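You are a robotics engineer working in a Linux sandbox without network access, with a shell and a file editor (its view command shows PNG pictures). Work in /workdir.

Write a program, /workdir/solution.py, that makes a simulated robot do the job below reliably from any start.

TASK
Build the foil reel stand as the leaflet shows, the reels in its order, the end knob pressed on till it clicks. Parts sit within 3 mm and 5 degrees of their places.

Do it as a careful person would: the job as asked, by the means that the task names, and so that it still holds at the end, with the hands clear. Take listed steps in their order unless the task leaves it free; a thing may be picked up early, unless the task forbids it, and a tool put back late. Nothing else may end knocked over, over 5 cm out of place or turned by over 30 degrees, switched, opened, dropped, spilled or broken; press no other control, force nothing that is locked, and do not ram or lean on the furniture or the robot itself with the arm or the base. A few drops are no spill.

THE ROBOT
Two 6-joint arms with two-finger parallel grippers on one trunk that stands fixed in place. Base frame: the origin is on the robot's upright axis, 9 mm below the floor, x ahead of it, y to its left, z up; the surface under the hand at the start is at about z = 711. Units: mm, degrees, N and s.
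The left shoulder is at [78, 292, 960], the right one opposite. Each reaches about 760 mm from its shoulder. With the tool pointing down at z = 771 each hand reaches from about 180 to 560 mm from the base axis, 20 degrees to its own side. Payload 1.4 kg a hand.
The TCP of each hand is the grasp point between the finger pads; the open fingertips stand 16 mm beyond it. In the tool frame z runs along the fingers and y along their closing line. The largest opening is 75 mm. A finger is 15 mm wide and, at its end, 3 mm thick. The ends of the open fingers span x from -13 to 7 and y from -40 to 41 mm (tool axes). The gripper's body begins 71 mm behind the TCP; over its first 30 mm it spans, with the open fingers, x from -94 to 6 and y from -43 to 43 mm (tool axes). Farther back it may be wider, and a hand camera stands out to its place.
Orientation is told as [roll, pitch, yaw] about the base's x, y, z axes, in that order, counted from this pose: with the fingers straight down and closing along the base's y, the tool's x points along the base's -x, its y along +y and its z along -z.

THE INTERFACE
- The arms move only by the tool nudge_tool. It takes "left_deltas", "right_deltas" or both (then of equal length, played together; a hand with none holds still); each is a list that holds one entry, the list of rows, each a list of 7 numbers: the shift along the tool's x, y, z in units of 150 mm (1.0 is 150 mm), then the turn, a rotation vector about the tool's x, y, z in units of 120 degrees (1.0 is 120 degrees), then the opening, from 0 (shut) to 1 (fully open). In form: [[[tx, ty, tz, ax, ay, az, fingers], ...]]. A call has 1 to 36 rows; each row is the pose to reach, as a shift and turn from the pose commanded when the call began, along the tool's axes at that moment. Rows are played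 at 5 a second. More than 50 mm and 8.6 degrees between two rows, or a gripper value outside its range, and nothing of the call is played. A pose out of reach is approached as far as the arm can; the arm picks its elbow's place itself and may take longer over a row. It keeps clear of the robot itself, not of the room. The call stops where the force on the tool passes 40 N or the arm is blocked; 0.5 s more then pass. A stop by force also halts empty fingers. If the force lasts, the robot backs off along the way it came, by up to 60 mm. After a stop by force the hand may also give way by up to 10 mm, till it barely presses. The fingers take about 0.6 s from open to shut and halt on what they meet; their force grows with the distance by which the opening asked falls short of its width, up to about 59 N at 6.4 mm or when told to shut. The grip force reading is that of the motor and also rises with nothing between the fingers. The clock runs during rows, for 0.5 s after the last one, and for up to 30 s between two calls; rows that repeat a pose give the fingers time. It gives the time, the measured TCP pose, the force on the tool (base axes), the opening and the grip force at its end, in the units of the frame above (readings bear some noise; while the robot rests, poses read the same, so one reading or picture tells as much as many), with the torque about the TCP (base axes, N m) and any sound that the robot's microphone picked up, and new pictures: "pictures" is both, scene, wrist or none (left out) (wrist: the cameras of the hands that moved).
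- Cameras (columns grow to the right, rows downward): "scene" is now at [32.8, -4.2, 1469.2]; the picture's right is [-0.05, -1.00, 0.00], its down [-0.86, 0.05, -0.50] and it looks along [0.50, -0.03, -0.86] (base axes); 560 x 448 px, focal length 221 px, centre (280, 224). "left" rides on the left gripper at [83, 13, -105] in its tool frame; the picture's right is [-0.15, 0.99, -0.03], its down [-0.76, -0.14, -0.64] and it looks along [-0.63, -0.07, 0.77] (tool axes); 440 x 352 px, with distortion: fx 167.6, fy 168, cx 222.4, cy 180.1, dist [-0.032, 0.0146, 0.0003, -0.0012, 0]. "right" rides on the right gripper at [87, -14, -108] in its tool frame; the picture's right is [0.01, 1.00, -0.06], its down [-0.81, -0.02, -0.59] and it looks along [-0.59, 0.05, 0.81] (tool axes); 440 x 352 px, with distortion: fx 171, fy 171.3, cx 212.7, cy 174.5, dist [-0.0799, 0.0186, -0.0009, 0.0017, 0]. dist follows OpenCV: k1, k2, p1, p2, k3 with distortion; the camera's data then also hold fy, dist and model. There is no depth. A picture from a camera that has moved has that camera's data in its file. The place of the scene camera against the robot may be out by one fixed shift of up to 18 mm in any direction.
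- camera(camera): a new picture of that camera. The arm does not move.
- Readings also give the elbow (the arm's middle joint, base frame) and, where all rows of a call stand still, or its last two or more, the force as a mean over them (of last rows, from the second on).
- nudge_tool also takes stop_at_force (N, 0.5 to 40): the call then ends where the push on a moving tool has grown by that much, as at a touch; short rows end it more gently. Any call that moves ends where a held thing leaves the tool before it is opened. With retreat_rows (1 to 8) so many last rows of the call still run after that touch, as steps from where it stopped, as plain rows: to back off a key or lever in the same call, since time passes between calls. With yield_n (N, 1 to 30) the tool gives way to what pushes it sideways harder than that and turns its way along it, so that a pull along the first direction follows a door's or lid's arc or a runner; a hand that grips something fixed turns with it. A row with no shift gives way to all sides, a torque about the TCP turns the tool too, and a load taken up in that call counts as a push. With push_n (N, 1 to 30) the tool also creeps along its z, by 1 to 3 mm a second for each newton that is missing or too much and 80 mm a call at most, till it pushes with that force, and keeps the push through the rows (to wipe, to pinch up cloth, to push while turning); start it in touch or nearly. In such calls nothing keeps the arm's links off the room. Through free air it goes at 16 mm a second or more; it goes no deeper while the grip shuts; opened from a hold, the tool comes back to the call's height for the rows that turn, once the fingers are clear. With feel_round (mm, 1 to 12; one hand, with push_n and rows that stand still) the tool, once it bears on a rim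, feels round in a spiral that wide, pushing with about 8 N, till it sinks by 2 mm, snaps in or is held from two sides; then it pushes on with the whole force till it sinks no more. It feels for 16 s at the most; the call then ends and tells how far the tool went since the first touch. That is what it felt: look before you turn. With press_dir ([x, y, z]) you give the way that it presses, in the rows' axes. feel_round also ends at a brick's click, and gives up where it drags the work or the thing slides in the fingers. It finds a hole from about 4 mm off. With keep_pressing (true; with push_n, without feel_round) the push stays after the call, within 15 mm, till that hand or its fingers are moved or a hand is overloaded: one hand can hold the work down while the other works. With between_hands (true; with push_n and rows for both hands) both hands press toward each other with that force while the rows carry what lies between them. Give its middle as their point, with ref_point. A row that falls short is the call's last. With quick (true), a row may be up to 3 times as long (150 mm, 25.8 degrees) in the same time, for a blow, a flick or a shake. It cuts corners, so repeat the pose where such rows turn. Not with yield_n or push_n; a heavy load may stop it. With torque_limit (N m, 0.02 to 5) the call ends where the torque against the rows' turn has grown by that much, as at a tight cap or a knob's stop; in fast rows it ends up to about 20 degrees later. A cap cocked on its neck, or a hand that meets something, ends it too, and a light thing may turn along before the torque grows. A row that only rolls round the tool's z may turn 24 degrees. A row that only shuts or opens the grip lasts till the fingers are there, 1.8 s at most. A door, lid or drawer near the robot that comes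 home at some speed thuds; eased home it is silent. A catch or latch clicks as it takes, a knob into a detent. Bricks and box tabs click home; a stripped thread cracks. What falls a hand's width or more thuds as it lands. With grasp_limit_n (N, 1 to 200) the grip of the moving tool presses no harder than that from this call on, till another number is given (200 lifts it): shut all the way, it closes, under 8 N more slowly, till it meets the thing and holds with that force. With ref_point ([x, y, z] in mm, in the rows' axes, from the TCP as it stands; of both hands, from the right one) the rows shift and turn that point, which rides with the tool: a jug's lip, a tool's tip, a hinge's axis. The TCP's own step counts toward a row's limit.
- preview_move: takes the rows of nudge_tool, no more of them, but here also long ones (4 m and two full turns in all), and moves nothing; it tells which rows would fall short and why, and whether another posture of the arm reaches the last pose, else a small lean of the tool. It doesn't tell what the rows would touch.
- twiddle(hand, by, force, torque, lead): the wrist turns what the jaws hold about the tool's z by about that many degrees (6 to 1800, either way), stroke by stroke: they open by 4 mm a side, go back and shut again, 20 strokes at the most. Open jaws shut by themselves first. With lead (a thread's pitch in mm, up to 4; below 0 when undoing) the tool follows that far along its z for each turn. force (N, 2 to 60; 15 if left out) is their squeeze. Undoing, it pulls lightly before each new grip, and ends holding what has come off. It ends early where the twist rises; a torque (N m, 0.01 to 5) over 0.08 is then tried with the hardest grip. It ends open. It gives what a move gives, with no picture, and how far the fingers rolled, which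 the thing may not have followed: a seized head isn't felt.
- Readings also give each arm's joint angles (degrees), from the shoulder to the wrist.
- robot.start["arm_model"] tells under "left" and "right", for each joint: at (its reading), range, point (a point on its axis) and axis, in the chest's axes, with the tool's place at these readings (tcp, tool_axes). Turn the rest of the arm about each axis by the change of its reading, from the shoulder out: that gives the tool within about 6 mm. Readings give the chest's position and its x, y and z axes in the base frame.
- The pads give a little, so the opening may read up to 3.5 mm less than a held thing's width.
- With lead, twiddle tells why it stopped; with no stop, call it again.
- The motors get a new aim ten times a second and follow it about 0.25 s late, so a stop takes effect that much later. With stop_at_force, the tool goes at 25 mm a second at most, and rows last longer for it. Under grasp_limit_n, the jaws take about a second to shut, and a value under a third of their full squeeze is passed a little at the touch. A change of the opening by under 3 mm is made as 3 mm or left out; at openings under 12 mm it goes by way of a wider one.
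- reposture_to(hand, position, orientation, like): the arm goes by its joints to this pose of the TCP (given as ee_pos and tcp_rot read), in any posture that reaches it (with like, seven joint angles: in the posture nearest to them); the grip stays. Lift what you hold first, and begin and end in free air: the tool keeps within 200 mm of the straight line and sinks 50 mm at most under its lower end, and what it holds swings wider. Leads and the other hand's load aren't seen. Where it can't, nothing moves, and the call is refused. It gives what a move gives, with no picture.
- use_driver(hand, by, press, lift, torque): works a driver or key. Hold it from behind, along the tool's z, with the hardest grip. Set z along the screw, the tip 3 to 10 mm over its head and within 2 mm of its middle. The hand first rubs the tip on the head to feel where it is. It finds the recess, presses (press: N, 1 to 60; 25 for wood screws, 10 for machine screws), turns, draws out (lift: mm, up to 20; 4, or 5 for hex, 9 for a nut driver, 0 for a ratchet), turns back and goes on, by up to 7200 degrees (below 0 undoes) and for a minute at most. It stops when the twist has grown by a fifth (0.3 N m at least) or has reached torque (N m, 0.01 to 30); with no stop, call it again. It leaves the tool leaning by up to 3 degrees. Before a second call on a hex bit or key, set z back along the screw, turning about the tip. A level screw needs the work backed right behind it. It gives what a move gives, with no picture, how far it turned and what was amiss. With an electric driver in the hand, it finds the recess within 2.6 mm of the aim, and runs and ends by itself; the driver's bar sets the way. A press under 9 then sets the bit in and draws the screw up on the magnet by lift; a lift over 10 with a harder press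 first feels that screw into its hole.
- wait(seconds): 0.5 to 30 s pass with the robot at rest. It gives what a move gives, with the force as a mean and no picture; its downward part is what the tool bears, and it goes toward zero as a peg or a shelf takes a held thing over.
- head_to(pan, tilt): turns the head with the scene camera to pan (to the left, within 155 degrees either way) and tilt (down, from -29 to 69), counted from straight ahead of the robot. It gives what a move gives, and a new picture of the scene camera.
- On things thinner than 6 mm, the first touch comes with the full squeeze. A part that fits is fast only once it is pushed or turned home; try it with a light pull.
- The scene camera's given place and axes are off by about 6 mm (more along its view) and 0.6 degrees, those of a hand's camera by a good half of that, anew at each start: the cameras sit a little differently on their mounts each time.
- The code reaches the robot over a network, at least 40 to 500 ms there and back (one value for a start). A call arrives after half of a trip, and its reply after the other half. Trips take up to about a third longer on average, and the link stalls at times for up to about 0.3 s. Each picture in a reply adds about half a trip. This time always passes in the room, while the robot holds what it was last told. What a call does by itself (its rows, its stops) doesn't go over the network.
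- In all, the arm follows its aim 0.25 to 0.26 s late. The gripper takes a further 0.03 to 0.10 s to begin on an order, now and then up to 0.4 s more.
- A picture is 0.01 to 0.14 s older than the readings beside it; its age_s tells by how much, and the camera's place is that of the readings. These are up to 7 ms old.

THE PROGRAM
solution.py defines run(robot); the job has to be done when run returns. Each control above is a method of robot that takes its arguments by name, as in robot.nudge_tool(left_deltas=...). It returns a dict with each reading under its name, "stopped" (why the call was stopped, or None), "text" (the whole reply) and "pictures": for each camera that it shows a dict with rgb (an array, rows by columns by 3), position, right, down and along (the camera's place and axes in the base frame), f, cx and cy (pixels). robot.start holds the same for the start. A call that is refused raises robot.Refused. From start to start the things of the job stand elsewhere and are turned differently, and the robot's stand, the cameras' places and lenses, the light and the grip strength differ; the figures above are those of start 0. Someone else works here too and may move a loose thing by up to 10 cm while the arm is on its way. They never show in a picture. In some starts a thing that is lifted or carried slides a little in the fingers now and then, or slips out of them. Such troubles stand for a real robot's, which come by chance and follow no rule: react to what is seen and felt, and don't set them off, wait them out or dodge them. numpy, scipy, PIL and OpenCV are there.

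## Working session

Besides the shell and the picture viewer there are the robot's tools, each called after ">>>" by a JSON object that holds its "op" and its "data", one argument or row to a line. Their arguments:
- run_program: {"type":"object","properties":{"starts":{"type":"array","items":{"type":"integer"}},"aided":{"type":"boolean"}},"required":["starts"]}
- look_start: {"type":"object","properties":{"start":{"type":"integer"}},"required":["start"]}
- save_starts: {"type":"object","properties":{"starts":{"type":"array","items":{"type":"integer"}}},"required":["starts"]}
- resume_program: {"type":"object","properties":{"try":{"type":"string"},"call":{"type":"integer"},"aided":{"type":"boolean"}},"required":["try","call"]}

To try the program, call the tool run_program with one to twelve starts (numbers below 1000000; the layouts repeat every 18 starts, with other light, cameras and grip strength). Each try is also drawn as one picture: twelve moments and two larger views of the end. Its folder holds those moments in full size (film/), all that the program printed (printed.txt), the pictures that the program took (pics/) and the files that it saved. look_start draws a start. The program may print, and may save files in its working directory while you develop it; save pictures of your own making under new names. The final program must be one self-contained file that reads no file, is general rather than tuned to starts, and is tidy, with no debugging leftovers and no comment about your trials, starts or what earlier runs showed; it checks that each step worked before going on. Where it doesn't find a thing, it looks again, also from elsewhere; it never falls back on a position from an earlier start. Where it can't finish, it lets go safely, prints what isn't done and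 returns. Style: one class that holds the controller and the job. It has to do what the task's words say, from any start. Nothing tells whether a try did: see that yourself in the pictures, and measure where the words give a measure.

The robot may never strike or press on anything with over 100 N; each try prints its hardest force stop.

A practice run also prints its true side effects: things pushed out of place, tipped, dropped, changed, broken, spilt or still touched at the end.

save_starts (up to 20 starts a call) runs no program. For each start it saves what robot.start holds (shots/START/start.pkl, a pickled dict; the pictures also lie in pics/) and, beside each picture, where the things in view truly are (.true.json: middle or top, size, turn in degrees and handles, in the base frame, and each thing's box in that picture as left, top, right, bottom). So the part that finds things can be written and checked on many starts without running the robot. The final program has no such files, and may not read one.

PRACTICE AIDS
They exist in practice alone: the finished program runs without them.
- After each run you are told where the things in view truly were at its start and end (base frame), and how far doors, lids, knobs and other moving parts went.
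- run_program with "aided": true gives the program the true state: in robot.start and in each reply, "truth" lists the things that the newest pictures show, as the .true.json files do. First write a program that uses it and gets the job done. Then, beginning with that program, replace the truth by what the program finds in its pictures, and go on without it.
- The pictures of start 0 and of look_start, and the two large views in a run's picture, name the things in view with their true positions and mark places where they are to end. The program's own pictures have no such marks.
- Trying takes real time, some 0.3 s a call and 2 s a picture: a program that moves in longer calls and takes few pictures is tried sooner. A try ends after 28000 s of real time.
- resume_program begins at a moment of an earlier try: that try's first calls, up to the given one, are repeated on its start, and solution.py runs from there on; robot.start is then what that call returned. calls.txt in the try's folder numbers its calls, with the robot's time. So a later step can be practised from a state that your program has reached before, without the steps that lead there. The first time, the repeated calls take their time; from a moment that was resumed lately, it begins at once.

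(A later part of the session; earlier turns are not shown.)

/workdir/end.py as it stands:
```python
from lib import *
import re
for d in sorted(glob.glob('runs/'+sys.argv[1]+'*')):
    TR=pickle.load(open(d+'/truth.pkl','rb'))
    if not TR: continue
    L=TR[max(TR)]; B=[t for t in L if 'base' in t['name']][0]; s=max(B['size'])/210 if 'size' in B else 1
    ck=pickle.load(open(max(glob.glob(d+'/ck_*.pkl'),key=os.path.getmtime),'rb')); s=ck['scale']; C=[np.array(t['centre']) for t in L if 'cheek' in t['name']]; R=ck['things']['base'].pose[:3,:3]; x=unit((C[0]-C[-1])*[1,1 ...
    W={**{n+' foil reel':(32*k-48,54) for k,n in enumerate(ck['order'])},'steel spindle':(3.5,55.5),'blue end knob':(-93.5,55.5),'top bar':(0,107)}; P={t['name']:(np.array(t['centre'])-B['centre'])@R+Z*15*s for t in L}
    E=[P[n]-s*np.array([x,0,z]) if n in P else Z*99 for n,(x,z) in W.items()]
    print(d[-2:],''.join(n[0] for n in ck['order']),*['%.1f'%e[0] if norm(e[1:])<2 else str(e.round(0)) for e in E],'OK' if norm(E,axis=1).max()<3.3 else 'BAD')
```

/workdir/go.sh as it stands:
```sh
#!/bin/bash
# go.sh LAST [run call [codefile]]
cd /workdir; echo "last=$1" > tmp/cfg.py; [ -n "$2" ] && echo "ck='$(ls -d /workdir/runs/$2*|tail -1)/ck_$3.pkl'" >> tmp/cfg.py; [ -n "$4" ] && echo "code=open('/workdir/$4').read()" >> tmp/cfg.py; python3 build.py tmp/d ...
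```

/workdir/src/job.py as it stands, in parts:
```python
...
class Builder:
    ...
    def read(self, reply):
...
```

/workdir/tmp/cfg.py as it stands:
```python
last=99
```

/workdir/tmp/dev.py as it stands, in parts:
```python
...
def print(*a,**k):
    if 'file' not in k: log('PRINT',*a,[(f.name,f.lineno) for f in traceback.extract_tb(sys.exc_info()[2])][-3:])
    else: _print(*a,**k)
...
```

```bash
cd /workdir && cat src/job.py
```

```text
# The joints are springs with friction. A joint trails its aim by LAG degrees, and by LAG_PER_LOAD more for each N m that it bears;
# it hangs DROOP beyond it. Its gear twists by the share GIVE of that, and the first one has PLAY.
# A short pulse of KICK times the lag just breaks it loose, and it comes to rest some JOG_SCATTER off.
TABLE = 711.0
STIFFNESS = np.radians([80.0, 80, 80, 10, 10, 10])
LAG = np.array([0.65, 0.69, 0.63, 1.25, 1.12, 0.95])
LAG_PER_LOAD = np.array([0.13, 0.13, 0.11, 0.35, 0.35, 0.35])
DROOP = np.array([0, 0.3, 0.12, 0.08, 0, 0])
GIVE = np.array([0.05, 0.05, 0.03, 0.075, 0.085, 0.075])
PLAY = 0.16
KICK = np.array([1.45, 1.4, 1.35, 1.3, 1.4, 1.25])
JOG_SCATTER = np.array([0.05, 0.14, 0.2, 0.06, 0.06, 0.08])
PULSE_GAIN, LONGEST_PULSE = 0.5, 0.5
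SUBSETS = np.array([row for row in product((0, 1), repeat=6) if 0 < sum(row) <= 4])
PARK = (250, 450, 1000, 0, -10, 20)
HOME = (330, 200, 980, 0, -10, 0)
LIFTS = (0, 50, 110, 180)
ENTRY = 1.3 * Z  # The spindle enters the first hole this far above where it comes to rest.
GLARE = 1.015  # The light cheeks make the row of reels look shorter by this factor.
SURVEY = ((340, 330, 920, 0, 5, 25), (470, 290, 900, 20, 10, -100), (390, 220, 890, -20, -10, -60),
          (340, 150, 930, -15, -15, 15), (450, 70, 910, 0, -30, -15), (350, 50, 890, 10, 5, -115))
SURVEY_SHIFTS = np.array([(0, 0, 0, 0, 0, 0), (20, -20, 15, 0, -8, 8), (-25, 30, 25, 0, 4, -8)])


def posture(hand, values):
    """Joint angles for a place and orientation that are given for the left hand."""
    x, y, z, roll, pitch, yaw = np.array(values) * SIDE[hand] ** np.array([0, 1, 0, 1, 0, 1])
    return joints_for(hand, pose((x, y, z), tool_axes(roll, pitch, yaw)))


def between(rows, marks, wanted):
    return np.stack([np.interp(wanted, marks, column) for column in np.transpose(rows)], 1)


def spread_out(corners, spacing=3.0):
    """Points along a path through joint space, from its start on, at most so many degrees apart."""
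    length = np.r_[0, np.cumsum(norm(np.diff(corners, axis=0), axis=1) + 1e-6)]
    return between(corners, length, np.linspace(0, length[-1], int(length[-1] / spacing) + 2))


def strides(hand, path):
    """The length of each step of a path, as a share of the longest row."""
    steps = change_to(forward(hand, path[:-1]), forward(hand, path[1:]))
    return np.maximum(norm(steps[:, :3], axis=1) / 48, norm(steps[:, 3:], axis=1) / 8.3) + 1e-6


def headings(path):
    """For each step of a path, whether each joint is on its way up (1), down (-1) or at rest (0)."""
    steps = np.diff(path, axis=0)
    result = np.zeros(steps.shape)
    for joint, column in enumerate(steps.T):
        run = np.cumsum(np.r_[0, np.diff(np.sign(column)) != 0])
        total = np.bincount(run, column)[run]
        result[:, joint] = np.sign(total) * (np.abs(total) > 0.25)
    return result


def aims_for(arm, q, heading):
    """The aims that hold the joints at q against their friction and the arm's burden; the first joint is kept out of its play."""
    points, axes, tool = chain(arm.hand, q)
    torque = (axes * np.cross(carry(tool, arm.burden_at)[..., None, :] - points, arm.burden)).sum(-1) / 1000
    heading = np.where(heading == 0, np.eye(6)[0] * np.copysign(0.6, arm.aim - arm.q), heading)
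    return q - DROOP + heading * (arm.lag + LAG_PER_LOAD * np.abs(joint_load(arm.hand, q) + torque)) - torque / STIFFNESS * (1 + GIVE)


def straight(arm, tools):
    """Joint readings along straight lines from where the tool is through these poses."""
    route, start = [], tool_of(arm)
    for goal in tools:
        change = change_to(start, goal)
        route += list(readings_for(arm, moved(start, np.outer(np.linspace(0, 1, int(norm(change) / 8) + 2)[1:], change))))
        start = goal
    if (route < LOW - 3).any() or (route > HIGH + 3).any():
        raise RuntimeError(f"the {arm.hand} arm doesn't reach that far")
    return route


def set_poses(items, frames):
    for item, frame in zip(items, frames):
        item.pose = frame


class Builder:
    """Controls both arms and builds the stand."""

    def __init__(self, robot):
        self.robot, self.things, self.marks, self.clicks, self.scale = robot, {}, None, 0, 0.98
        self.arms, self.stand, self.lost, self.steps, self.surveys, self.sited = {}, [], [], [], 0, False
        for hand in SIDE:
            q = read_joints(hand, robot.start)
            self.arms[hand] = SimpleNamespace(
                hand=hand, q=q, aim=q, seen_at=q, sure=False, burden=np.zeros(3), burden_at=np.zeros(3), lag=LAG, kick=KICK,
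                opening=75.0, gap=75.0, held=None, eye=inverse(read_pose(hand, robot.start)) @ view_of(robot.start['pictures'][hand]).given)

    # Moving
    def read(self, reply):
        self.reply = reply
        self.clicks += any(sound in reply['text'] for sound in ('click', 'snap'))
        for hand, arm in self.arms.items():
            q = read_joints(hand, reply)
            drive = arm.aim - q
            q[0] = q[0] - PLAY * np.sign(drive[0]) if abs(drive[0]) > 0.15 else np.clip(arm.q[0], q[0] - PLAY, q[0] + PLAY)
            arm.q, arm.gap = q - GIVE * drive, reply[hand + '_finger_gap']
            if arm.held:
                arm.held.pose = tool_of(arm) @ arm.grip
        for arm in self.arms.values():
            if arm.held and arm.gap < 6:
                item, arm.held, arm.burden = arm.held, None, 0 * Z
                raise self.missing(item)

    def play(self, aims, **options):
        """Plays rows of joint aims, by hand; tells whether they ran to their end."""
        aims = {hand: np.vstack([self.arms[hand].aim, np.clip(rows, LOW, HIGH)]) for hand, rows in aims.items()}
        marks = np.r_[0, np.cumsum(np.ceil(np.max([strides(hand, rows) for hand, rows in aims.items()], 0)))]
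        for first in np.arange(0, marks[-1], 36):
            chunk = {hand: between(rows, marks, np.arange(first, min(first + 36, marks[-1]) + 1)) for hand, rows in aims.items()}
            for hand, rows in chunk.items():
                steps = inverse(forward(hand, rows[0])) @ forward(hand, rows[1:])
                fingers = np.full(len(steps), self.arms[hand].opening / 75)
                options[hand + '_deltas'] = [np.c_[steps[:, :3, 3] / 150, turn_of(steps) / 120, fingers].tolist()]
                self.arms[hand].aim = rows[-1]
            reply = self.robot.nudge_tool(**options)
            stopped = reply['stopped'] or 'as far as the arm can' in reply['text']
            for hand in SIDE if stopped else ():
                self.arms[hand].aim, self.arms[hand].sure = read_joints(hand, reply), False
            self.read(reply)
            if stopped:
                return False
        return True

    def glide(self, routes, pace=0.85):
        """Follows routes of joint readings, by hand, aiming ahead by the joints' lag, which an empty hand's moves teach."""
        paths = {hand: spread_out([self.arms[hand].q, *route], 1.0) for hand, route in routes.items()}
        marks = {hand: np.r_[0, np.cumsum(strides(hand, path))] for hand, path in paths.items()}
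        speeds = np.r_[0.6, np.ones(int(max(length[-1] for length in marks.values()) / pace)), 0.6, 0.25]
        paths = {hand: between(path, marks[hand] / marks[hand][-1], np.r_[0, np.cumsum(speeds)] / speeds.sum()) for hand, path in paths.items()}
        if not self.play({hand: aims_for(self.arms[hand], path[1:], headings(path)) for hand, path in paths.items()}):
            return False
        for hand, path in paths.items():
            arm = self.arms[hand]
            taught = headings(path)[-1] * (np.abs(path[-1] - path[-4]) > 0.5) * (arm.sure and not arm.held)
            arm.lag = np.clip(arm.lag + 0.1 * taught * np.clip(path[-1] - arm.q, -0.5, 0.5), 0.6 * LAG, 1.5 * LAG)
        return True

    def settle(self, arm, goal, point=(0, 0, 0), tolerance=(1, 1, 1, 1, 1, 1), axes=None, tries=10):
        """Jogs single joints until the tool is at its goal, as measured at a point of the tool and along these axes."""
        for attempt in range(tries + 1):
            tool = tool_of(arm)
            weight = np.kron(np.eye(2), np.eye(3) if axes is None else axes[:3, :3].T) @ lever(tool[:3, :3] @ point) / np.array(tolerance)[:, None]
            error, slope = weight @ change_to(tool, goal), weight @ jacobian(arm.hand, arm.q)
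            if norm(error) < 1.2 + 1.5 * (attempt / tries) ** 2 or attempt == tries:
                return norm(error)
            slopes, size = slope * SUBSETS[:, None], (slope ** 2).sum(0)
            steps = np.linalg.solve(slopes.transpose(0, 2, 1) @ slopes + np.diag(0.03 * size), (error @ slopes)[..., None])[..., 0]
            steps = np.sign(steps) * np.clip(np.abs(steps), 0.08, 1.0) * SUBSETS
            step = steps[(((error - steps @ slope.T) ** 2).sum(1) + (SUBSETS * JOG_SCATTER ** 2 + 0.03 * steps ** 2) @ size).argmin()]
            before, short, rest = arm.q, np.abs(step) < LONGEST_PULSE, 0.6 * np.eye(6)[0]
            rows = before + step * [np.zeros(6), np.where(short, 1 / PULSE_GAIN, 1), np.ones(6)]
            if not self.play({arm.hand: aims_for(arm, rows, np.sign(step) * [rest, np.where(short, arm.kick, 1), np.where(short, rest, 1)])}):
                raise RuntimeError(f'the {arm.hand} arm was stopped')
            made = (arm.q - before) * np.sign(step)
            missing = np.where(made < 0.035, 0.08, np.clip(0.4 * (np.abs(step) - made), -0.1, 0.06))
            arm.kick = np.clip(0.95 * arm.kick + 0.05 * KICK + missing * short * (step != 0), 0.75 * KICK, 1.2 * KICK)

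    def reposture(self, arm, q):
        """Goes to a posture by an absolute order, after which the arm's aim is known for sure."""
        tool = forward(arm.hand, q)
        angles = Rotation.from_matrix(tool[:3, :3] @ DOWN).as_euler('xyz', degrees=True)
        reply = self.robot.reposture_to(hand=arm.hand, position=tool[:3, 3].tolist(), orientation=angles.tolist(), like=np.insert(q, 2, 0).tolist())
        arm.aim, arm.sure = q, True
        self.read(reply)

    def other(self, arm):
        return self.arms['left' if arm.hand == 'right' else 'right']

    def free_arms(self):
        return [arm for arm in self.arms.values() if arm.opening]

    def others(self, *items):
        return [item for item in self.things.values() if not any(item is own for own in items)]

    def room(self, arm, path):
        """How much room the arm has at each of these postures."""
        balls, other = arm_balls(arm, path), self.other(arm)
        return np.minimum(clearance(balls, self.others(arm.held)), balls_apart(balls, arm_balls(other, other.q[None])[0]) - 15)

    def travel(self, arm, goal):
        """Takes an arm to a posture by the simplest route that keeps clear of everything."""
        def lifted(q, height):
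            tool = forward(arm.hand, q)
            back = unit((tool[:3, 3] - chain(arm.hand, q)[0][0]) * [1, 1, 0]) * max(0, height - 100) / 2
            return np.clip(joints_for(arm.hand, pose(Z * height - back) @ tool), LOW + 4, HIGH - 4)

        if not arm.sure:
            self.reposture(arm, arm.q)
        best, route = -np.inf, None
        for via, up, down in sorted(product((0, 1), LIFTS, LIFTS), key=lambda choice: np.dot(choice, (250, 1, 1))):
            path = spread_out([arm.q, lifted(arm.q, up), *[posture(arm.hand, HOME)] * via, lifted(goal, down), goal], 2.0)
            room, count = self.room(arm, path), np.arange(len(path))
            spare = (room - np.minimum(25, np.minimum(room[0] + 1.5 * count, room[-1] + 1.5 * count[::-1]) - 2)).min()
            if spare > best and room[1:-1].min(initial=40) > min(5, room[0] - 1):
                best, route = spare, path
            if best >= 0:
                break
        if route is None:
            raise RuntimeError(f'the {arm.hand} arm has no clear way')
        if not self.glide({arm.hand: route[1:]}, 0.6 if arm.held else 0.85):
            raise RuntimeError(f'the {arm.hand} arm was stopped on its way')

    def slide(self, arm, tools, pace=0.25):
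        """Moves the tool along straight lines through these poses."""
        if not self.glide({arm.hand: straight(arm, tools)}, pace):
            raise RuntimeError(f'the {arm.hand} arm was stopped')

    def park(self, arm):
        if norm(arm.q - posture(arm.hand, PARK)) > 5:
            self.travel(arm, posture(arm.hand, PARK))

    def fingers(self, arm, opening, force=200):
        arm.opening = opening
        self.play({arm.hand: [aims_for(arm, arm.q, np.zeros(6))] * (7 if opening == 0 else 3)}, grasp_limit_n=force)

    # Seeing
    def hand_view(self, arm):
        """A new picture of a hand's camera, laid on the cloth's spots where they match."""
        view = view_of(self.robot.camera(camera=arm.hand)['pictures'][arm.hand])
        view.state, view.pose = SimpleNamespace(**vars(arm)), true_poses(arm, arm.errors)[1]
        for searches in [(9, 30)] if self.things else [(70,), (8,)]:
            view.spots = find_spots(view, 380)
            matches = (match_spots(view, self.marks, search) for search in searches)
            view.match = next((match for match in matches if match and match.share > 0.6), None)
            if view.match is None:
                break
            view.pose = view.match.pose
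        return view

    def look(self, arm):
        """Takes a hand's picture and learns from it how the arm truly stands."""
        view = self.hand_view(arm)
        kept = np.r_[np.ones(24), np.full(6, 0.8 * np.exp(-norm(arm.q - arm.seen_at) / 30))]
        outward = 0.3 * (stretch(arm.q) - stretch(arm.seen_at)) * np.cross(chain(arm.hand, arm.q)[1][1], Z)
        arm.errors, arm.seen_at = arm.errors * kept, arm.q
        arm.doubt = arm.doubt * np.outer(kept, kept) + np.diag((1 - kept ** 2) * ERROR_SPREAD ** 2)
        arm.doubt[12:15, 12:15] += np.outer(outward, outward)
        if view.match:
            _, camera, slope = true_poses(arm, arm.errors)
            surprise = change_to(camera, view.pose)
            spread = slope @ arm.doubt @ slope.T + 2 * inverse(view.match.firmness) + np.diag(VIEW_SPREAD ** 2)
            gain = arm.doubt @ slope.T @ inverse(spread * max(1, surprise @ np.linalg.solve(spread, surprise) / 25))
            arm.errors, arm.doubt = arm.errors + gain @ surprise, arm.doubt - gain @ slope @ arm.doubt
            view.surprise = surprise
        tool, view.pose, _ = true_poses(arm, arm.errors)
        if arm.held:
            arm.held.pose = tool @ arm.grip
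        view.hands = [hand_of(other) for other in self.arms.values()]
        balance(view)
        return view

    def overview(self):
        """A new picture of the scene camera."""
        view = view_of(self.robot.camera(camera='scene')['pictures']['scene'])
        view.pose, view.hands = self.scene.pose, [model(arm) for arm in self.arms.values() for model in (hand_of, limbs_of)]
        view.spots = find_spots(view, 900)
        balance(view)
        return view

    def survey(self):
        """Looks over the table with all cameras, maps the cloth's spots and measures both arms' errors; each time from elsewhere."""
< truncated lines 271-494 >
..., tilted(lean, *stage)) for stage in ((1, -2.5, -2.5), (1, 6, -4), (0.5, 4, -10))], 0.06)
            if self.offset(item, tilted(lean, 0.5, 0, 0))[2] < -3.5:
                self.slide(arm, [self.tools_for(arm, tilted(lean, 0, 1, -14))], 0.1)
                self.press_down(arm, frames[0], 2)
                if self.offset(item, frames[0])[2] < 6:
                    return self.add_to_stand(arm, frames[0])
            self.slide(arm, [raised(tool_of(arm), 30)])
        raise RuntimeError('a cheek does not go into its pocket')

    def set_reel(self, item, frames):
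        """Lowers a reel beside its place and slides it there; the last one goes midway between its neighbours."""
        if item.kind == self.order[1]:
            frames = pose(X * np.mean([self.offset(self.things[name], frames[0])[0] for name in self.order[::2]])) @ frames
        arm = self.fetch(item, self.stand[0].pose @ frames)
        self.bring(arm, frames[-1])
        entry = raised(frames[1], 2 * REEL_R * self.scale)
        self.slide(arm, [self.tools_for(arm, entry)])
        self.align(arm, entry, -Z * REEL_R, (0.6, 2, 2, 9, 0.7, 0.7))
        self.slide(arm, [self.tools_for(arm, frames[1])])
        self.slide(arm, [self.tools_for(arm, raised(frames[0], 3))], 0.1)
        self.align(arm, raised(frames[0], 2), 0 * Z, (0.6, 1.5, 2, 9, 1.5, 1.2), 6)
        self.slide(arm, [self.tools_for(arm, raised(frames[0], -2))], 0.1)
        self.add_to_stand(arm, frames[0])

    def hold_down(self, arm):
        """Presses the base onto the table with shut fingertips."""
        base = self.stand[0]
        cost, tool = bracing(arm, base, self.others())
        if not np.isfinite(cost):
            raise RuntimeError("the base can't be held down")
        spot = inverse(base.pose) @ tool
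        self.fingers(arm, 0)
        self.travel(arm, readings_for(arm, base.pose @ pose(BRACE_WAY) @ spot))
        self.refit_stand([self.look(arm)])
        self.slide(arm, base.pose @ pose(np.array([0.75 * BRACE_WAY, 10 * Z, -2 * Z])) @ spot, 0.2)
        arm.burden_at = np.array([6, 0, 16])
        self.bear(arm, 12 * Z)

    def thread(self, arm, frame):
        """Pushes the held spindle toward a pose in the stand's frame; once it is in the first hole, harder where it sticks."""
        weight, push, left, bias = arm.burden, 0, self.offset(arm.held, frame)[0], np.zeros(6)
        braced = tool_of(self.other(arm))
        for _ in range(40):
            entering = left > (SHAFT - 12) * self.scale
            wanted = pose(X * max(-4, left - (11 if entering else 13)) + ENTRY * entering) @ frame
            arm.burden = weight + push * self.stand[0].pose[:3, 0]
            self.slide(arm, [self.tools_for(arm, moved(wanted, bias))], 0.15)
            bias = (0.6 * bias - 0.4 * self.offset(arm.held, wanted)) * (0, 1, 1, 0, 1, 1)
            before, left = left, self.offset(arm.held, frame)[0]
            push = push + 2 if before - left < 3 else max(0, push - 2 * (before - left > 11))
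            if push > (0 if entering else 8) or left < -2 or norm(change_to(braced, tool_of(self.other(arm)))[:2]) > 5:
                break
        self.bear(arm, weight)

    def set_spindle(self, item, frames):
        """One hand holds the stand down while the other threads the spindle, aiming a little elsewhere each time it sticks."""
        arm = self.fetch(item, self.stand[0].pose @ frames)
        helper, length = self.other(arm), SHAFT * self.scale
        self.travel(arm, readings_for(arm, self.tools_for(arm, frames[-1])))
        views = [self.look(arm)] + self.observe([helper], carry(placed(item), -X * (SHAFT - 20)), self.stand[0].pose[:3, :3] @ (0.2, 1, -0.4))
        self.refit_stand(views)
        self.refit_held(arm, views)
        self.hold_down(helper)
        try:
            for aside in (0 * Z, 1.5 * Z, -2 * Z, 3 * Z, 2.5 * Y, -2.5 * Y):
                out = min(self.offset(item, frames[0])[0] + 12, length + 5)
                frame = frames[0] @ pose(axes=turn(np.degrees(np.cross(aside, X)) / length))
                start = pose(X * out + ENTRY * (out > length)) @ frame
                self.slide(arm, [self.tools_for(arm, start)], 0.15)
                if aside.any() and out > length:
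                    self.refit_held(arm, [self.look(arm), self.look(helper)])
                self.align(arm, start, -X * SHAFT, (3, 0.7, 0.7, 9, 0.4, 0.4), 10 if out > length else 2)
                self.thread(arm, frame)
                self.refit_stand([self.look(helper)])
                if norm(self.offset(item, frames[0])[:3]) < 8:
                    self.release(helper, self.stand[0].pose[:3, :3] @ BRACE_WAY)
                    return self.add_to_stand(arm, frames[0])
        finally:
            if arm.held:
                self.slide(arm, [self.tools_for(arm, frames[-1])], 0.15)
        raise RuntimeError('the spindle does not go through')

    def squeeze(self, arm, backer):
        """Presses both hands toward each other along the stand, harder and harder; tells whether there was a click."""
        def press(forces):
            aims = {hand: [] for hand in SIDE}
            for force, (one, sign) in product(forces, ((arm, -1), (backer, 1))):
                one.burden = sign * force * self.stand[0].pose[:3, 0]
                aims[one.hand].append(aims_for(one, starts[one.hand], np.zeros(6)))
                one.burden = 0 * Z
            return self.play(aims)

        clicks, starts = self.clicks, {one.hand: one.q for one in (arm, backer)}
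        for hardest in range(2, 35, 2):
            if not press([hardest - 1, hardest]):
                return self.clicks > clicks
            if self.clicks > clicks:
                break
        press(np.linspace(hardest, 0, 10))
        return self.clicks > clicks

    def set_knob(self, item, frames):
        """One hand holds the spindle by its head while the other presses the knob on."""
        arm, spindle = self.fetch(item, self.stand[0].pose @ frames), self.things['spindle']
        self.travel(arm, readings_for(arm, self.tools_for(arm, frames[-1])))
        backer = self.pinch_in_stand(spindle, [self.other(arm)])
        self.bring(arm, frames[-1])
        self.slide(arm, [self.tools_for(arm, frames[1]), self.tools_for(arm, pose(X * 8) @ frames[1])])
        self.align(arm, pose(X * 8) @ frames[1], X * KNOB_HALF, (2, 0.7, 0.7, 9, 0.6, 0.6))
        self.slide(arm, [self.tools_for(arm, frames[0])], 0.1)
        clicked = self.squeeze(arm, backer)
        self.release(backer, leeway(spindle))
        if not clicked:
            self.slide(arm, [self.tools_for(arm, frames[1])])
            raise RuntimeError('the knob did not click')
        self.add_to_stand(arm, frames[0])

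    def gauge_reels(self, places):
        """How far each of some reels, given by name, lies from its place along the stand, as seen from above."""
        base = self.stand[0]
        for aside in (0.3, 0, 0.6):
            for view in self.observe(self.free_arms(), carry(base.pose, Z * (TROUGH_Z + REEL_R)), base.pose[:3, :3] @ (0, aside, -1)):
                self.refit_stand([view])
                middles = self.scale * np.clip(list(places.values()), -3 * REEL_HALF, 3 * REEL_HALF)
                axis = raised(base.pose, self.scale * (TROUGH_Z + 0.5))
                shifts = [gauge_reel(view, axis @ pose(X * x), self.scale, self.stand[1:3]) for x in middles]
                if None not in shifts:
                    found = (middles + shifts) * GLARE
                    set_poses([self.things[name] for name in places], axis @ pose(np.outer(found, X)))
                    return {name: x - self.scale * places[name] for name, x in zip(places, found)}
        raise RuntimeError("the reels can't be seen")

    def slide_reel(self, reel, distance):
        """Moves a reel along the stand, pushing harder while it sticks."""
        arm, along = self.pinch_in_stand(reel, self.free_arms()), self.stand[0].pose[:3, 0]
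        goal = pose(distance * along) @ tool_of(arm)
        if abs(distance) > 3.5:
            self.slide(arm, [pose(-np.sign(distance) * along) @ goal], 0.06)
        for push in np.arange(0, 2.5, 0.3):
            left = change_to(tool_of(arm) @ arm.grip, goal @ arm.grip)[:3] @ along
            if abs(left) < 0.55:
                break
            arm.burden = -push * np.sign(left) * along
            self.settle(arm, goal, arm.grip[:3, 3], (0.4, 1.3, 1.5, 3, 2, 2), self.stand[0].pose, 1)
        self.release(arm, leeway(reel))

    def space_reels(self, places, allowed):
        """Slides the reels that were jostled or dragged along back to these places, given by name from left to right."""
        for slack in (0, 0.2, 0.4, 0.6, 0.8, 1.0):
            errors = self.gauge_reels(places)
            if max(map(abs, errors.values())) < allowed + slack:
                return errors
            for sign in (-1, 1):
                for name in list(places)[::sign]:
                    if sign * errors[name] > allowed - 0.3:
                        self.slide_reel(self.things[name], -errors[name])
        raise RuntimeError('the reels do not stay in their places')

    def set_bar(self, item, frames):
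        arm = self.fetch(item, self.stand[0].pose @ frames)
        for _ in range(3):
            self.bring(arm, frames[-1])
            self.slide(arm, [self.tools_for(arm, frames[1])])
            self.align(arm, frames[1], 0 * Z, (0.6, 0.6, 2, 1.2, 0.7, 0.4))
            self.press_down(arm, frames[0], 3)
            if self.offset(item, frames[0])[2] < 5:
                return self.add_to_stand(arm, frames[0])
            self.slide(arm, [raised(tool_of(arm), 25)])
        raise RuntimeError('the top bar does not go onto the pegs')

    def set_down(self, arm, place):
        """Sets the held part down at a place outside the stand."""
        item = arm.held
        self.travel(arm, readings_for(arm, raised(place, 35) @ inverse(arm.grip)))
        self.refit_held(arm, [self.look(arm)])
        self.slide(arm, [raised(place, height) @ inverse(arm.grip) for height in (25, -4)], 0.15)
        self.release(arm, leeway(item))
        item.pose = place
        if not self.refit([item], [self.look(arm)], 3, 3, 0.2, 0, 0, 2):
            raise self.missing(item)

    def shift(self, item, place):
        self.set_down(self.fetch(item, approach(item, place)), place)

    def set_base(self):
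        """Brings the base, green edge to the robot, to where both arms can build on it; the top bar makes way."""
        base, bar = self.things['base'], self.things['bar']
        for arm in self.arms.values():
            if arm.held:
                self.set_down(arm, arm.held.origin)
        cost, site = choose_site(self.arms, self.things, self.steps, self.depth)
        free_cost, free_site = choose_site(self.arms, {name: item for name, item in self.things.items() if item is not bar}, self.steps, self.depth)
        if free_cost + 2 < cost:
            reserved = [thing('base', free_site @ pose(X * x), self.scale) for x in (0, -170)]
            _, place = staging_place(self.free_arms(), bar, free_site @ self.steps[-1][1], self.others() + reserved, self.depth)
            if place is not None:
                self.shift(bar, place)
                site = free_site
        if site is None:
            raise RuntimeError('there is no place at which the arms can build the stand')
        if not np.allclose(site, base.pose):
            self.shift(base, site)
        self.sited = True

    def read_leaflet(self):
        """The reels' order, read from close by."""
        leaflet, views = self.things['leaflet'], []
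        sheet = placed(leaflet) @ SHEET
        for aside in (0, 0.5, -0.5):
            views += self.observe(list(self.arms.values()), carry(sheet, (50, 75, 0)), sheet[:3, :3] @ (aside, 0, -1))
            self.refit([leaflet], views, 3, 3, 1, 0.5, 0.5, 1)
            order, margin = read_order(views, leaflet, self.others(leaflet))
            if margin > 0.35:
                return order
        raise RuntimeError("the leaflet can't be read")

    def prepare(self):
        self.find_all(self.survey())
        self.stand = [self.things['base']]
        for arm in self.arms.values():
            self.park(arm)
        self.order = self.read_leaflet()
        self.steps = seats(self.order, self.scale)

    def recover(self):
        """Frees the hands of all but a part that is being carried, and searches for what is lost."""
        for arm in self.arms.values():
            if not arm.held and not arm.opening:
                self.release(arm, 60 * Z)
        for arm in self.free_arms():
            self.park(arm)
        while self.lost:
            self.find_again(self.lost[-1])
            if self.lost.pop().kind == 'base' and len(self.stand) == 1:
                self.sited = False

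    def persist(self, action, *arguments, attempts=5):
        """Does something, after each trouble again from how things then stand; tells whether it got done."""
        for attempt in range(attempts):
            try:
                if attempt:
                    self.recover()
                action(*arguments)
                return True
            except (RuntimeError, ValueError, LookupError, self.robot.Refused) as trouble:
                print(f'Trouble: {trouble}')
        return False

    def set_part(self, item, frames):
        if not self.sited:
            self.set_base()
        if item.kind == self.order[1] and len(self.free_arms()) == 2:
            neighbours = {name: dict(self.steps)[name][0, 0, 3] / self.scale for name in self.order if name != item.kind}
            self.space_reels(neighbours, 1.8)
        getattr(self, 'set_reel' if item.kind in REELS else 'set_' + item.kind)(item, frames)

    def do_step(self, name, frames):
        if name in ('spindle', 'bar'):
            places = dict(zip(self.order, (np.arange(4) - 1.5) * REEL_PITCH))
            self.spaced = self.persist(self.space_reels, places, 1.4 if name == 'bar' else 2.0, attempts=2)
        return self.persist(self.set_part, self.things[name], frames)

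    def withdraw(self):
        """Puts back what the hands still hold and takes them clear."""
        self.lost.clear()
        for arm in self.arms.values():
            if arm.held:
                self.set_down(arm, arm.held.origin)
        self.recover()

    def run(self):
        built = self.persist(self.prepare) and self.persist(self.set_base) and all(self.do_step(*step) for step in self.steps)
        clear = self.persist(self.withdraw)
        if not built:
            print('Not done. Not fitted:', ', '.join(name for name, _ in self.steps[len(self.stand) - 1:]) or 'all parts')
        elif not self.spaced:
            print("Not done: the reels aren't evenly spaced.")
        if not clear:
            print("Not done: the hands couldn't be taken clear.")


def run(robot):
    Builder(robot).run()
```

```bash
cd /workdir && sed -n 268,497p src/job.py
```

```text
    def survey(self):
        """Looks over the table with all cameras, maps the cloth's spots and measures both arms' errors; each time from elsewhere."""
        shift = SURVEY_SHIFTS[self.surveys % len(SURVEY_SHIFTS)]
        self.things, self.surveys = {}, self.surveys + 1
        for arm in self.arms.values():
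            arm.errors = ERROR_MEAN - TABLE * (np.arange(30) == 14)
        self.glide({hand: [posture(hand, PARK)] for hand in SIDE})
        for hand, arm in self.arms.items():
            self.reposture(arm, posture(hand, PARK))
        scene = view_of(self.robot.head_to(pan=float(shift[5]), tilt=60)['pictures']['scene'])
        scene.pose[2, 3] -= TABLE
        scene.spots = find_spots(scene, 900)
        self.marks = on_level(scene.pose, scene.spots)[:, :2]
        scene.match = SimpleNamespace(spots=np.arange(len(self.marks)), marks=np.arange(len(self.marks)))
        views = []
        for stops in zip(SURVEY, SURVEY[::-1]):
            self.glide({hand: [posture(hand, stop + shift)] for hand, stop in zip(SIDE, stops)})
            views += [view for view in map(self.hand_view, self.arms.values()) if view.match]
        self.marks, found = survey_fit(scene, views, self.marks, TABLE)
        for hand, arm in self.arms.items():
            arm.errors, arm.doubt = found[hand]
        for view in views:
            view.state.errors = self.arms[view.state.hand].errors
            view.hands = [hand_of(view.state)]
        for view in [scene] + views:
            balance(view)
        self.scene, self.depth = scene, table_depth(self.marks)
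        self.things['trunk'] = thing('trunk', pose(found['left'][0][12:15]))
        return [scene] + views

    def find_all(self, views):
        for kind in ('leaflet', 'base', 'cheek rack', 'bar', 'reel rack', 'knob rack', 'spindle rack'):
            found = find_group(views, kind, self.others(), (self.depth > -25) | (kind == 'leaflet'), self.scale)
            if not found:
                raise RuntimeError(f'the {kind} was not found')
            self.things.update(found)
            self.scale = found['base'].scale if kind == 'base' else self.scale
            self.depth = table_depth(self.marks, self.others())

    def find_again(self, item):
        """Searches for a thing that is no longer where it was, from one more side each time; first where it was taken from."""
        group, views, before = self.stand if item is self.stand[0] else [item], [self.overview()], item.pose
        for sight in (X - 2 * Z, Y - Z, -Y - Z):
            views += self.observe(self.free_arms(), before[:3, 3] * [1, 1, 0] + 30 * Z, sight)
            if hasattr(item, 'origin') and len(group) == 1:
                item.pose = item.origin
                if self.refit([item], views, 2, 2, 0.3, 0, 0, 2):
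                    return
                item.pose = before
            found = item.kind in FOOTPRINTS and find_group(views, item.kind, self.others(*group), self.depth > -25, self.scale)
            if found:
                return set_poses(group, [found[item.kind].pose @ inverse(before) @ member.pose for member in group])
        raise RuntimeError(f'the {item.kind} was not found')

    def refit(self, items, views, *deviations, axes=None, drifts=()):
        """Corrects the pose of some things and tells whether they are there.

        It goes beyond these deviations, or starts from these drifts, only where that fits clearly better.
        """
        before = best = [item.pose for item in items]
        share, count = 0.47, 6
        for widening, drift in [(1, 0 * Z), (4, 0 * Z), *product([2], drifts)]:
            if share < 0.9:
                set_poses(items, pose(drift) @ before)
                fit = fit_things(views, items, self.others(*items), widening ** 2 * spread_of(*deviations, axes=axes))
                if fit.share > share + 0.08 and fit.count > count:
                    best, share, count = [item.pose for item in items], fit.share, 0.7 * fit.count
        set_poses(items, best)
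        return best is not before

    def missing(self, item):
        """Notes that a thing has to be searched for."""
        self.lost.append(item)
        return RuntimeError(f'the {item.kind} is not where it was')

    def refit_stand(self, views):
        """Corrects the stand's pose by its base and cheeks."""
        before, rigid = self.stand[0].pose, self.stand[:3]
        if not self.refit(rigid, views, 2, 2, 0.2, 0.06, 0.06, 1, axes=before):
            raise self.missing(rigid[0])
        for item in self.stand[3:]:
            item.pose = rigid[0].pose @ inverse(before) @ item.pose

    def refit_held(self, arm, views):
        """Corrects how a part sits in the fingers, in which it may have slid down."""
        self.refit([arm.held], views, 1.5, 0.4, 2.0, 0.4, 1.5, 0.4, axes=tool_of(arm), drifts=np.outer((-8, -16, -24), Z))
        arm.grip = inverse(tool_of(arm)) @ arm.held.pose

    def observe(self, arms, target, sight):
        """Looks at a point, as nearly along a line of sight as one of these arms can."""
        options = [(cost, k, q) for k, arm in enumerate(arms) for cost, q in viewpoints(arm, target, unit(sight))]
        for _, k, q in sorted(options, key=lambda option: option[0]):
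            if clearance(arm_balls(arms[k], q[None]), self.others())[0] > 22:
                if self.other(arms[k]).opening:
                    self.park(self.other(arms[k]))
                if self.room(arms[k], q[None])[0] < 22:
                    continue
                self.travel(arms[k], q)
                return [self.look(arms[k])]
        return []

    # Handling
    def pinch(self, item, hold):
        """Closes the fingers on a part as planned; gives its pose in the tool's frame."""
        arm, handling = hold.arm, HANDLING[item.kind]
        if not np.isfinite(hold.cost):
            raise RuntimeError(f'no arm can take the {item.kind} to its place')
        if self.other(arm).opening:
            self.park(self.other(arm))
        arm.opening = min(75, hold.width + SPARE_OPENING)
        self.travel(arm, readings_for(arm, pose(leeway(item)) @ item.pose @ hold.first @ hold.grasp))
        views = [self.look(arm)]
        if any(item is part for part in self.stand):
            self.refit_stand(views)
        elif not self.refit([item], views, 1.2, 1.2, 0.3, 0, 0, 1, axes=pose()):
            raise self.missing(item)
        tool = item.pose @ hold.first @ hold.grasp
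        self.slide(arm, [pose(0.75 * leeway(item)) @ tool, tool])
        self.settle(arm, tool, tolerance=(0.8, 0.8, 1.1, 1.2, 1.2, 1))
        self.fingers(arm, 0, handling.force)
        if abs(arm.gap + 1 - hold.width) > 4:
            raise RuntimeError(f'the fingers missed the {item.kind}')
        return pinched(inverse(tool_of(arm)) @ item.pose @ hold.first, inverse(hold.grasp)) @ inverse(hold.last)

    def pinch_in_stand(self, item, arms):
        """Closes one of these hands on a part of the stand; gives that arm."""
        hold = best_hold(arms, item, item.pose, item.pose[None], self.others())
        hold.arm.grip = self.pinch(item, hold)
        hold.arm.burden_at = hold.arm.grip[:3, 3]
        return hold.arm

    def fetch(self, item, frames):
        """Lifts a part, held so that it can be brought to these frames; gives the arm that holds it."""
        for arm in self.arms.values():
            if arm.held is item:
                return arm
        arms = [arm for arm in self.free_arms() if arm.hand in HANDS.get(item.kind, SIDE)]
        hold = best_hold(arms, item, item.pose, frames, self.others())
        if hold.cost > 4 and item.kind in ('base', 'bar'):
            cost, place = staging_place(arms, item, frames, self.others(), self.depth)
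            if cost < hold.cost:
                self.shift(item, place)
                hold = best_hold(arms, item, item.pose, frames, self.others())
        arm, handling = hold.arm, HANDLING[item.kind]
        arm.grip, arm.held = self.pinch(item, hold), item
        item.origin = tool_of(arm) @ arm.grip
        arm.burden, arm.burden_at = -Z * handling.weight, carry(arm.grip, item.shape[0].middle * self.scale)
        self.slide(arm, [raised(tool_of(arm), handling.lift)])
        return arm

    def tools_for(self, arm, frames):
        """The tool poses at which the held part has these poses in the stand's frame."""
        return self.stand[0].pose @ frames @ inverse(arm.grip)

    def align(self, arm, frame, point, tolerance, tries=10):
        """Settles the held part at a pose in the stand's frame, as measured at a point of the part."""
        return self.settle(arm, self.tools_for(arm, frame), carry(arm.grip, point * self.scale), tolerance, self.stand[0].pose, tries)

    def offset(self, item, frame):
        """How far a part lies from a pose in the stand's frame."""
        return change_to(frame, inverse(self.stand[0].pose) @ item.pose)

    def bear(self, arm, burden):
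        """Stays in place while the force on the hand changes to this one."""
        start, aims = arm.q, []
        for arm.burden in np.linspace(arm.burden, burden, int(norm(burden - arm.burden) / 2) + 3)[1:]:
            aims.append(aims_for(arm, start, np.zeros(6)))
        self.play({arm.hand: aims})

    def release(self, arm, way):
        """Opens the fingers and draws the hand away."""
        if norm(arm.burden) > 3:
            self.bear(arm, 0 * Z)
        arm.held, arm.burden = None, 0 * Z
        self.fingers(arm, min(75, arm.gap + min(SPARE_OPENING, arm.gap + 3)))
        self.slide(arm, [pose(way) @ tool_of(arm)])

    # The job
    def press_down(self, arm, frame, force):
        """Lowers the held part to a pose in the stand's frame, pressing with about this force if it gets there."""
        self.slide(arm, [self.tools_for(arm, frame)], 0.15)
        weight, arm.burden = arm.burden, arm.burden + force * Z
        self.play({arm.hand: [aims_for(arm, arm.q, np.eye(6)[1])] * 2})
        arm.burden = weight

    def add_to_stand(self, arm, frame):
        """Lets go of a part that is in its seat and checks how it sits, if need be from the front too."""
        item = arm.held
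        self.release(arm, leeway(item))
        views = [self.look(arm)]
        for sight in ((0.4, 1, -0.9), (-0.4, 1, -0.9), None):
            item.pose = self.stand[0].pose @ frame
            self.refit_stand(views[-1:])
            item.pose = self.stand[0].pose @ frame
            if item.kind in ('spindle', 'knob'):
                seen = self.refit([item], views, 1.5, 0.3, 0.3, 0, 0.1, 0.1, axes=item.pose)
            else:
                seen = self.refit([item], views, 1, 0.5, 0.7, 0.5, 0.7, 0.7, axes=item.pose, drifts=np.outer((7, 14), Z))
            if seen and (np.abs(self.offset(item, frame)) < (10, 4, 4, 5, 5, 6)).all():
                return self.stand.append(item)
            if sight:
                views += self.observe(self.free_arms(), item.pose[:3, 3], self.stand[0].pose[:3, :3] @ sight)
        raise RuntimeError(f'the {item.kind} does not sit right') if seen else self.missing(item)

    def bring(self, arm, frame):
        """Carries the held part to a pose in the stand's frame and takes a look at both."""
        self.travel(arm, readings_for(arm, self.tools_for(arm, frame)))
        views = [self.look(arm)]
        self.refit_held(arm, views)
        self.refit_stand(views)
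        return views

    def set_cheek(self, item, frames):
        """Dips one corner of the tenon into the pocket, draws it into the pocket's corner and rights the cheek."""
        def tilted(lean, share, ahead, height):
            inward = np.array([-np.sign(mouth[0, 3]), lean, 0])
            corner = (inward * (CHEEK_A, TENON_B, 0) - Z * TENON) * self.scale
            tilt = turn(share * np.cross(Z, inward * (10, 6, 0)))
            return pose(inward * (0.7, 1, 0) * ahead + Z * height) @ mouth @ pose(corner, tilt) @ pose(-corner)

        arm, mouth = self.fetch(item, self.stand[0].pose @ frames), raised(frames[0], TENON * self.scale)
        for lean in 2 * sorted((1, -1), key=lambda lean: strain(arm, self.tools_for(arm, tilted(lean, 1, 0, 0)))):
            self.bring(arm, tilted(lean, 1, -5, 26))
            self.slide(arm, [self.tools_for(arm, tilted(lean, 1, -2.5, 4))], 0.2)
            self.align(arm, tilted(lean, 1, -2.5, 4), -Z * TENON, (0.8, 0.8, 2, 1.2, 1.2, 0.7))
            self.slide(arm, [self.tools_for(arm, tilted(lean, *stage)) for stage in ((1, -2.5, -2.5), (1, 6, -4), (0.5, 4, -10))], 0.06)
            if self.offset(item, tilted(lean, 0.5, 0, 0))[2] < -3.5:
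                self.slide(arm, [self.tools_for(arm, tilted(lean, 0, 1, -14))], 0.1)
                self.press_down(arm, frames[0], 2)
```

```bash
cd /workdir && cat tmp/dev.py; cat sm; cat lg; cat tmp/fa.py
```

```text
import pickle, os, sys, traceback, functools, time as _time
np.set_printoptions(precision=1,suppress=True,linewidth=200)
REC=[]; TRUTH={}; LOG=open('log.txt','w'); DEPTH=[0]
def log(*a): print(' '*DEPTH[0],*a,file=LOG,flush=True)
class Count:
    def __init__(s,r,n): s.r=r; s.n=n; s.start=r.start; s.Refused=r.Refused
    def __getattr__(s,k):
        def f(**o):
            s.n+=1; r=getattr(s.r,k)(**o)
            odd=[l for l in r['text'].split('\n') if l and not l.startswith(('time','stops so far','stopped in','taken','left_','right_','left joints','right joints','chest','head','pics','pict'))]
            if odd or r.get('stopped'): log('!!',s.n,k,r.get('stopped'),odd)
            if k=='camera' and r.get('truth'): TRUTH[s.n]=r['truth']
            return r
        return f
def overlay(v,items,sc=2):
    im=cv2.resize(np.clip(v.rgb,0,255).astype(np.uint8),None,fx=sc,fy=sc,interpolation=cv2.INTER_CUBIC); eye=v.pose[:3,3]
    for it in items:
        P,_=edge_points(it,eye,max(1,2*norm(it.pose[:3,3]-eye)/v.focal[0])); d,_,_=cast(items+v.hands,eye,unit(P-eye))
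        p=project(v,P[d>norm(P-eye,axis=1)-2]); p=p[in_picture(v,p)]
        for x,y in ((p+.5)*sc).astype(int): im[y,x]=(0,255,255)
    return im[::-1,::-1,::-1] if v.state else im[...,::-1]
_ro=read_order
def read_order(*a):
    r=_ro(*a); log('order',r); return r
FITS=[]; LAST=[None]; _ft=fit_things
def fit_things(*a):
    r=_ft(*a); FITS.append('%.2f/%d'%(r.share,r.count)); return r
_print=print
def print(*a,**k):
    if 'file' not in k: log('PRINT',*a,[(f.name,f.lineno) for f in traceback.extract_tb(sys.exc_info()[2])][-3:])
    else: _print(*a,**k)
class Dev(Builder):
    def checkpoint(s,name,**more):
        d={k:v for k,v in vars(s).items() if k not in('robot','reply')}; d['calls']=s.robot.n; d.update(more)
        pickle.dump(d,open(f'ck_{s.robot.n}.pkl','wb')); log('== CK',s.robot.n,name,'t',s.reply['time'] if hasattr(s,'reply') else '')
    def look(s,arm):
        v=super().look(arm); v.n=s.robot.n
        if not v.match or norm(v.surprise[:3])>2.5: log(v.n,'look',arm.hand,len(v.spots),v.match and v.surprise)
        return v
    def refit(s,items,views,*d,**k):
        p0=items[0].pose; FITS.clear(); f=super().refit(items,views,*d,**k)
        log(s.robot.n,'fit',items[0].kind,*FITS,np.kron(np.eye(2),(k.get('axes') if k.get('axes') is not None else items[0].pose)[:3,:3].T)@change_to(p0,items[0].pose) if f else None)
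        for v in views:
            if hasattr(v,'n'): pickle.dump((SimpleNamespace(**{k:(x.astype(np.uint8) if k=='rgb' else x) for k,x in vars(v).items() if k not in('even','opponent','likeness')}),s.things),open(f'v{v.n}.pkl','wb'))
        return f
    def settle(s,arm,goal,*a,**k):
        n=s.robot.n; e0=change_to(tool_of(arm),goal); r=super().settle(arm,goal,*a,**k); log(s.robot.n,'settle',e0,s.robot.n-n,'->%.1f'%r); return r
    def slide(s,arm,tools,*a,**k):
        r=super().slide(arm,tools,*a,**k); e=change_to(tools[-1],tool_of(arm))
        if norm(e)>3: log(s.robot.n,'slide',np.kron(np.eye(2),s.stand[0].pose[:3,:3].T)@e)
        return r
    def fingers(s,arm,o,*a,**k):
        t=tool_of(arm); r=super().fingers(arm,o,*a,**k); log(s.robot.n,'fingers',arm.hand,o,arm.gap,s.reply[arm.hand+'_gripper_force'],change_to(t,tool_of(arm))[:3]); return r
    def offset(s,item,f):
        r=super().offset(item,f); log(s.robot.n,'offset',item.kind,r); return r
    def read(s,r):
        super().read(r); REC.append({h:(np.array(a.aim),a.q,a.sure,r[h+'_force'],r[h+'_ft_torque'],a.held and a.held.kind) for h,a in s.arms.items()}|{'n':s.robot.n})
    def do_step(s,name,frames):
        k=[n for n,_ in s.steps].index(name)+1
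        if k<len(s.stand): return True
        s.checkpoint(name)
        if k>CFG['last']: raise StopAsyncIteration
        return super().do_step(name,frames)
    def prepare(s):
        if not s.steps: super().prepare(); log(s.order,round(s.scale,3)); s.checkpoint('base')
        if CFG['code']: c=CFG['code']; CFG['code']=None; exec(c,dict(globals(),b=s))
    def set_base(s):
        if not s.sited: super().set_base()
    def recover(s):
        log(s.robot.n,'recover'); s.checkpoint('recover'); return super().recover()
    def refit_held(s,arm,views):
        p=arm.held.pose; super().refit_held(arm,views); c=change_to(p,arm.held.pose)
        if norm(c)>3.5: log(s.robot.n,'SLID',arm.held.kind,c)
    def bear(s,arm,f):
        t=tool_of(arm); f0=arm.burden; super().bear(arm,f); R=s.stand[0].pose[:3,:3]; log(s.robot.n,'bear',arm.hand,f0@R,f@R,change_to(t,tool_of(arm))[:3]@R)
    def gauge_reels(s,p):
        r=super().gauge_reels(p); log(s.robot.n,'gauge',np.array(list(r.values()))); return r
    def find_again(s,item):
        p=item.pose; super().find_again(item); log(s.robot.n,'found',item.kind,change_to(p,item.pose))
CFG={'ck':None,'last':99,'code':None}
def run(robot):
    exec(open('/workdir/tmp/cfg.py').read(),CFG)
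    try:
        if CFG['ck']:
            b=Dev.__new__(Dev); vars(b).update(pickle.load(open(CFG['ck'],'rb'))); b.robot=Count(robot,b.calls); b.reply=robot.start
            for t in b.things.values(): t.shape=shape_of(t.kind)
            b.steps=seats(b.order,b.scale)
            if b.lost: b.persist(b.recover)
        else: b=Dev(Count(robot,0))
        b.run()
    except StopAsyncIteration: pass
    except Exception:
        log('EXC',[(f.name,f.lineno) for f in traceback.extract_tb(sys.exc_info()[2])][-4:],repr(sys.exc_info()[1]))
    if robot.start.get('truth'): b.robot.camera(camera='scene')
    pickle.dump(REC,open('rec.pkl','wb')); pickle.dump(TRUTH,open('truth.pkl','wb'))
#!/bin/bash
# summary of a batch
cd /workdir; for d in runs/$1_*; do echo "$d: $(grep '== CK' $d/log.txt | grep -v recover | awk '{printf "%s%s ",substr($4,1,2),$3}')"; grep -E "PRINT|SLID|EXC|found|!!|fit.*None${2:+|$2}" $d/log.txt | grep -v "heard: snap" | sed 's/  */ /g; s/-0\. /0 /g; s/\. / /g; s/\[ /[/' | tr -d "'" | cut -c1-170 | head -${3:-9}; done
#!/bin/bash
cd /workdir; d=$(ls -d runs/*${1:+_start$1} | sort | tail -1); echo $d; tail -n ${2:-200} $d/log.txt | sed 's/  */ /g; s/-0\. /0 /g; s/\. / /g; s/\[ /[/'
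exec(open("lib.py").read())
_ft=fit_things; OUT=[]; _nr=name_reels; _se=search
def fit_things(v,items,*a):
    r=_ft(v,items,*a)
    if len(items)==1 and len(a)==2: OUT.append('%s%d'%(items[0].kind[0],99*r.share))
    return r
def name_reels(c):
    r=_nr(c); OUT.append('|m%.1f'%r[1]); return r
def search(*a):
    r=_se(*a); OUT.append('S%d'%(100*r[0][0])); return r
for run in sys.argv[1:]:
    b,V=replay(run); res=[]
    for kind in ('leaflet', 'base', 'cheek rack', 'bar', 'reel rack', 'knob', 'spindle rack'):
        OUT.clear(); f=find_group(V,kind,b.others(),(b.depth>-25)|(kind=='leaflet'),b.scale); b.things.update(f)
        if f and kind=='base': b.scale=f['base'].scale
        b.depth=table_depth(b.marks,b.others()); res.append(('' if f else 'NO:')+' '.join(OUT[:{'cheek rack':3,'reel rack':6,'spindle rack':2}.get(kind,1)]+([max(OUT[1:])] if not kind.endswith('rack') else [])))
    d=sorted(glob.glob('runs/*'+run))[-1]; n=min(int(p.split('/v')[1][:-4]) for p in glob.glob(d+'/v*.pkl')); v,T=pickle.load(open(f'{d}/v{n}.pkl','rb')); v.rgb=v.rgb.astype(np.float32); o=read_order([v],T['leaflet'],[t for k,t in T.items() if k!='leaflet'])
    print(run[-2:],' / '.join(res),''.join(n[0] for n in o[0]),'%.2f'%o[1],flush=True)
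```

```bash
cd /workdir && sed -i "s/'reel rack', 'knob', 'spindle rack'/'reel rack', 'knob rack', 'spindle rack'/; s/'spindle rack':2}/'spindle rack':2,'knob rack':2}/" tmp/fa.py && python3 - <<'E'
s=open('end.py').read()
s=s.replace("; s=ck['scale']; C=","\n    if 'order' not in ck: print(d[-2:],'no order'); continue\n    s=ck['scale']; C=")
open('end.py','w').write(s)
E
./py end.py 036; ./go.sh 99; ./par tmp/fa.py runs/036_* 2>&1 | tail -14
```

```text
38 rscd -0.3 0.6 -0.6 1.3 1.6 -2.1 0.0 OK
39 rscd -0.0 0.6 0.3 -1.0 2.6 -1.5 [-0. -2.  1.] OK
41 no order
42 rscd 2.6 2.6 0.9 3.2 2.0 -1.7 0.3 OK
43 csrd -0.7 -1.7 -0.2 -1.2 2.0 -1.9 0.9 OK
46 csrd [-1.  3. -1.] -2.5 -4.8 [-6. -4. -1.] [-44. -79. -42.] [ 151. -156.  -35.] [ 297. -132.  -91.] BAD
47 rscd -4.7 [-10.   2.  35.] 31.9 -29.5 [ 235. -186.  -34.] [ 128. -162.  -38.] [229. -17. -97.] BAD
48 rscd -0.1 -0.3 -1.5 2.4 1.8 -1.9 0.0 OK
50 rscd -0.0 -0.5 0.7 3.0 [259. -89. -33.] [ 152. -123.  -36.] [261.  76. -95.] BAD
51 csrd 0.9 -1.1 0.1 1.3 1.8 -1.8 -1.2 OK
52 csrd -2.0 -0.3 -0.7 0.1 1.6 -1.5 0.0 OK
53 csrd 1.3 -0.0 0.8 0.4 3.6 0.4 0.9 BAD
1987 lines
38 S84 l95 / S41 b95 / S41 c97 c83 / S48 b95 / S52 |m1.2 r84 c80 d73 s77 / S72 k48 / S58 s78 rscd 0.52
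41 S71 l92 / S41 b90 / S38 c94 c86 / S40 b93 / S57 |m1.0 r78 c84 d62 s77 / S71 k52 / S60 s79 csrd 1.15
43 S86 l91 / S54 b95 / S43 c93 c90 / S44 b92 / S57 |m0.9 r76 c68 d60 s76 / S68 k57 / S71 s77 csrd 0.62
47 S85 l91 / S65 b93 / S42 c86 c96 / S44 b97 / S30 |m1.0 r88 c73 d74 s76 / S69 k55 / S73 s75 rscd 0.72
50 S85 l82 / S59 b96 / S40 c97 c89 / S44 b98 / S46 |m1.1 r83 c79 d74 s79 / S71 k69 / S73 s70 rcds 0.00
52 S86 l81 / S58 b97 / S42 c94 c83 / S43 b95 / S56 |m0.7 r83 c79 d75 s85 / S71 k45 / S63 s66 csrd 0.69
39 S90 l90 / S55 b97 / S43 c90 c98 / S40 b96 / S54 |m1.0 r87 c67 d78 s81 / S63 k56 / S78 s77 rscd 0.69
42 S66 l92 / S67 b97 / S43 c97 c91 / S37 b92 / S58 |m1.1 r85 c93 d71 s80 / S72 k49 / S78 s76 rscd 0.67
46 S81 l93 / S51 b97 / S44 c93 c84 / S42 b97 / S50 |m0.7 r78 c78 d64 s78 / S61 k50 / S91 s81 csrd 0.71
48 S78 l83 / S52 b94 / S43 c93 c90 / S33 b91 / S43 |m1.0 r78 c83 d63 s78 / S70 k56 / S79 s80 rscd 0.74
51 S57 l95 / S50 b96 / S35 c95 c90 / S42 b90 / S47 |m0.9 r85 c89 d68 s86 / S62 k50 / S46 s71 csrd 0.66
53 S85 l93 / S61 b94 / S40 c95 c89 / S43 b98 / S56 |m1.0 r82 c85 d68 s80 / S66 k64 / S62 s77 csrd 0.76
```

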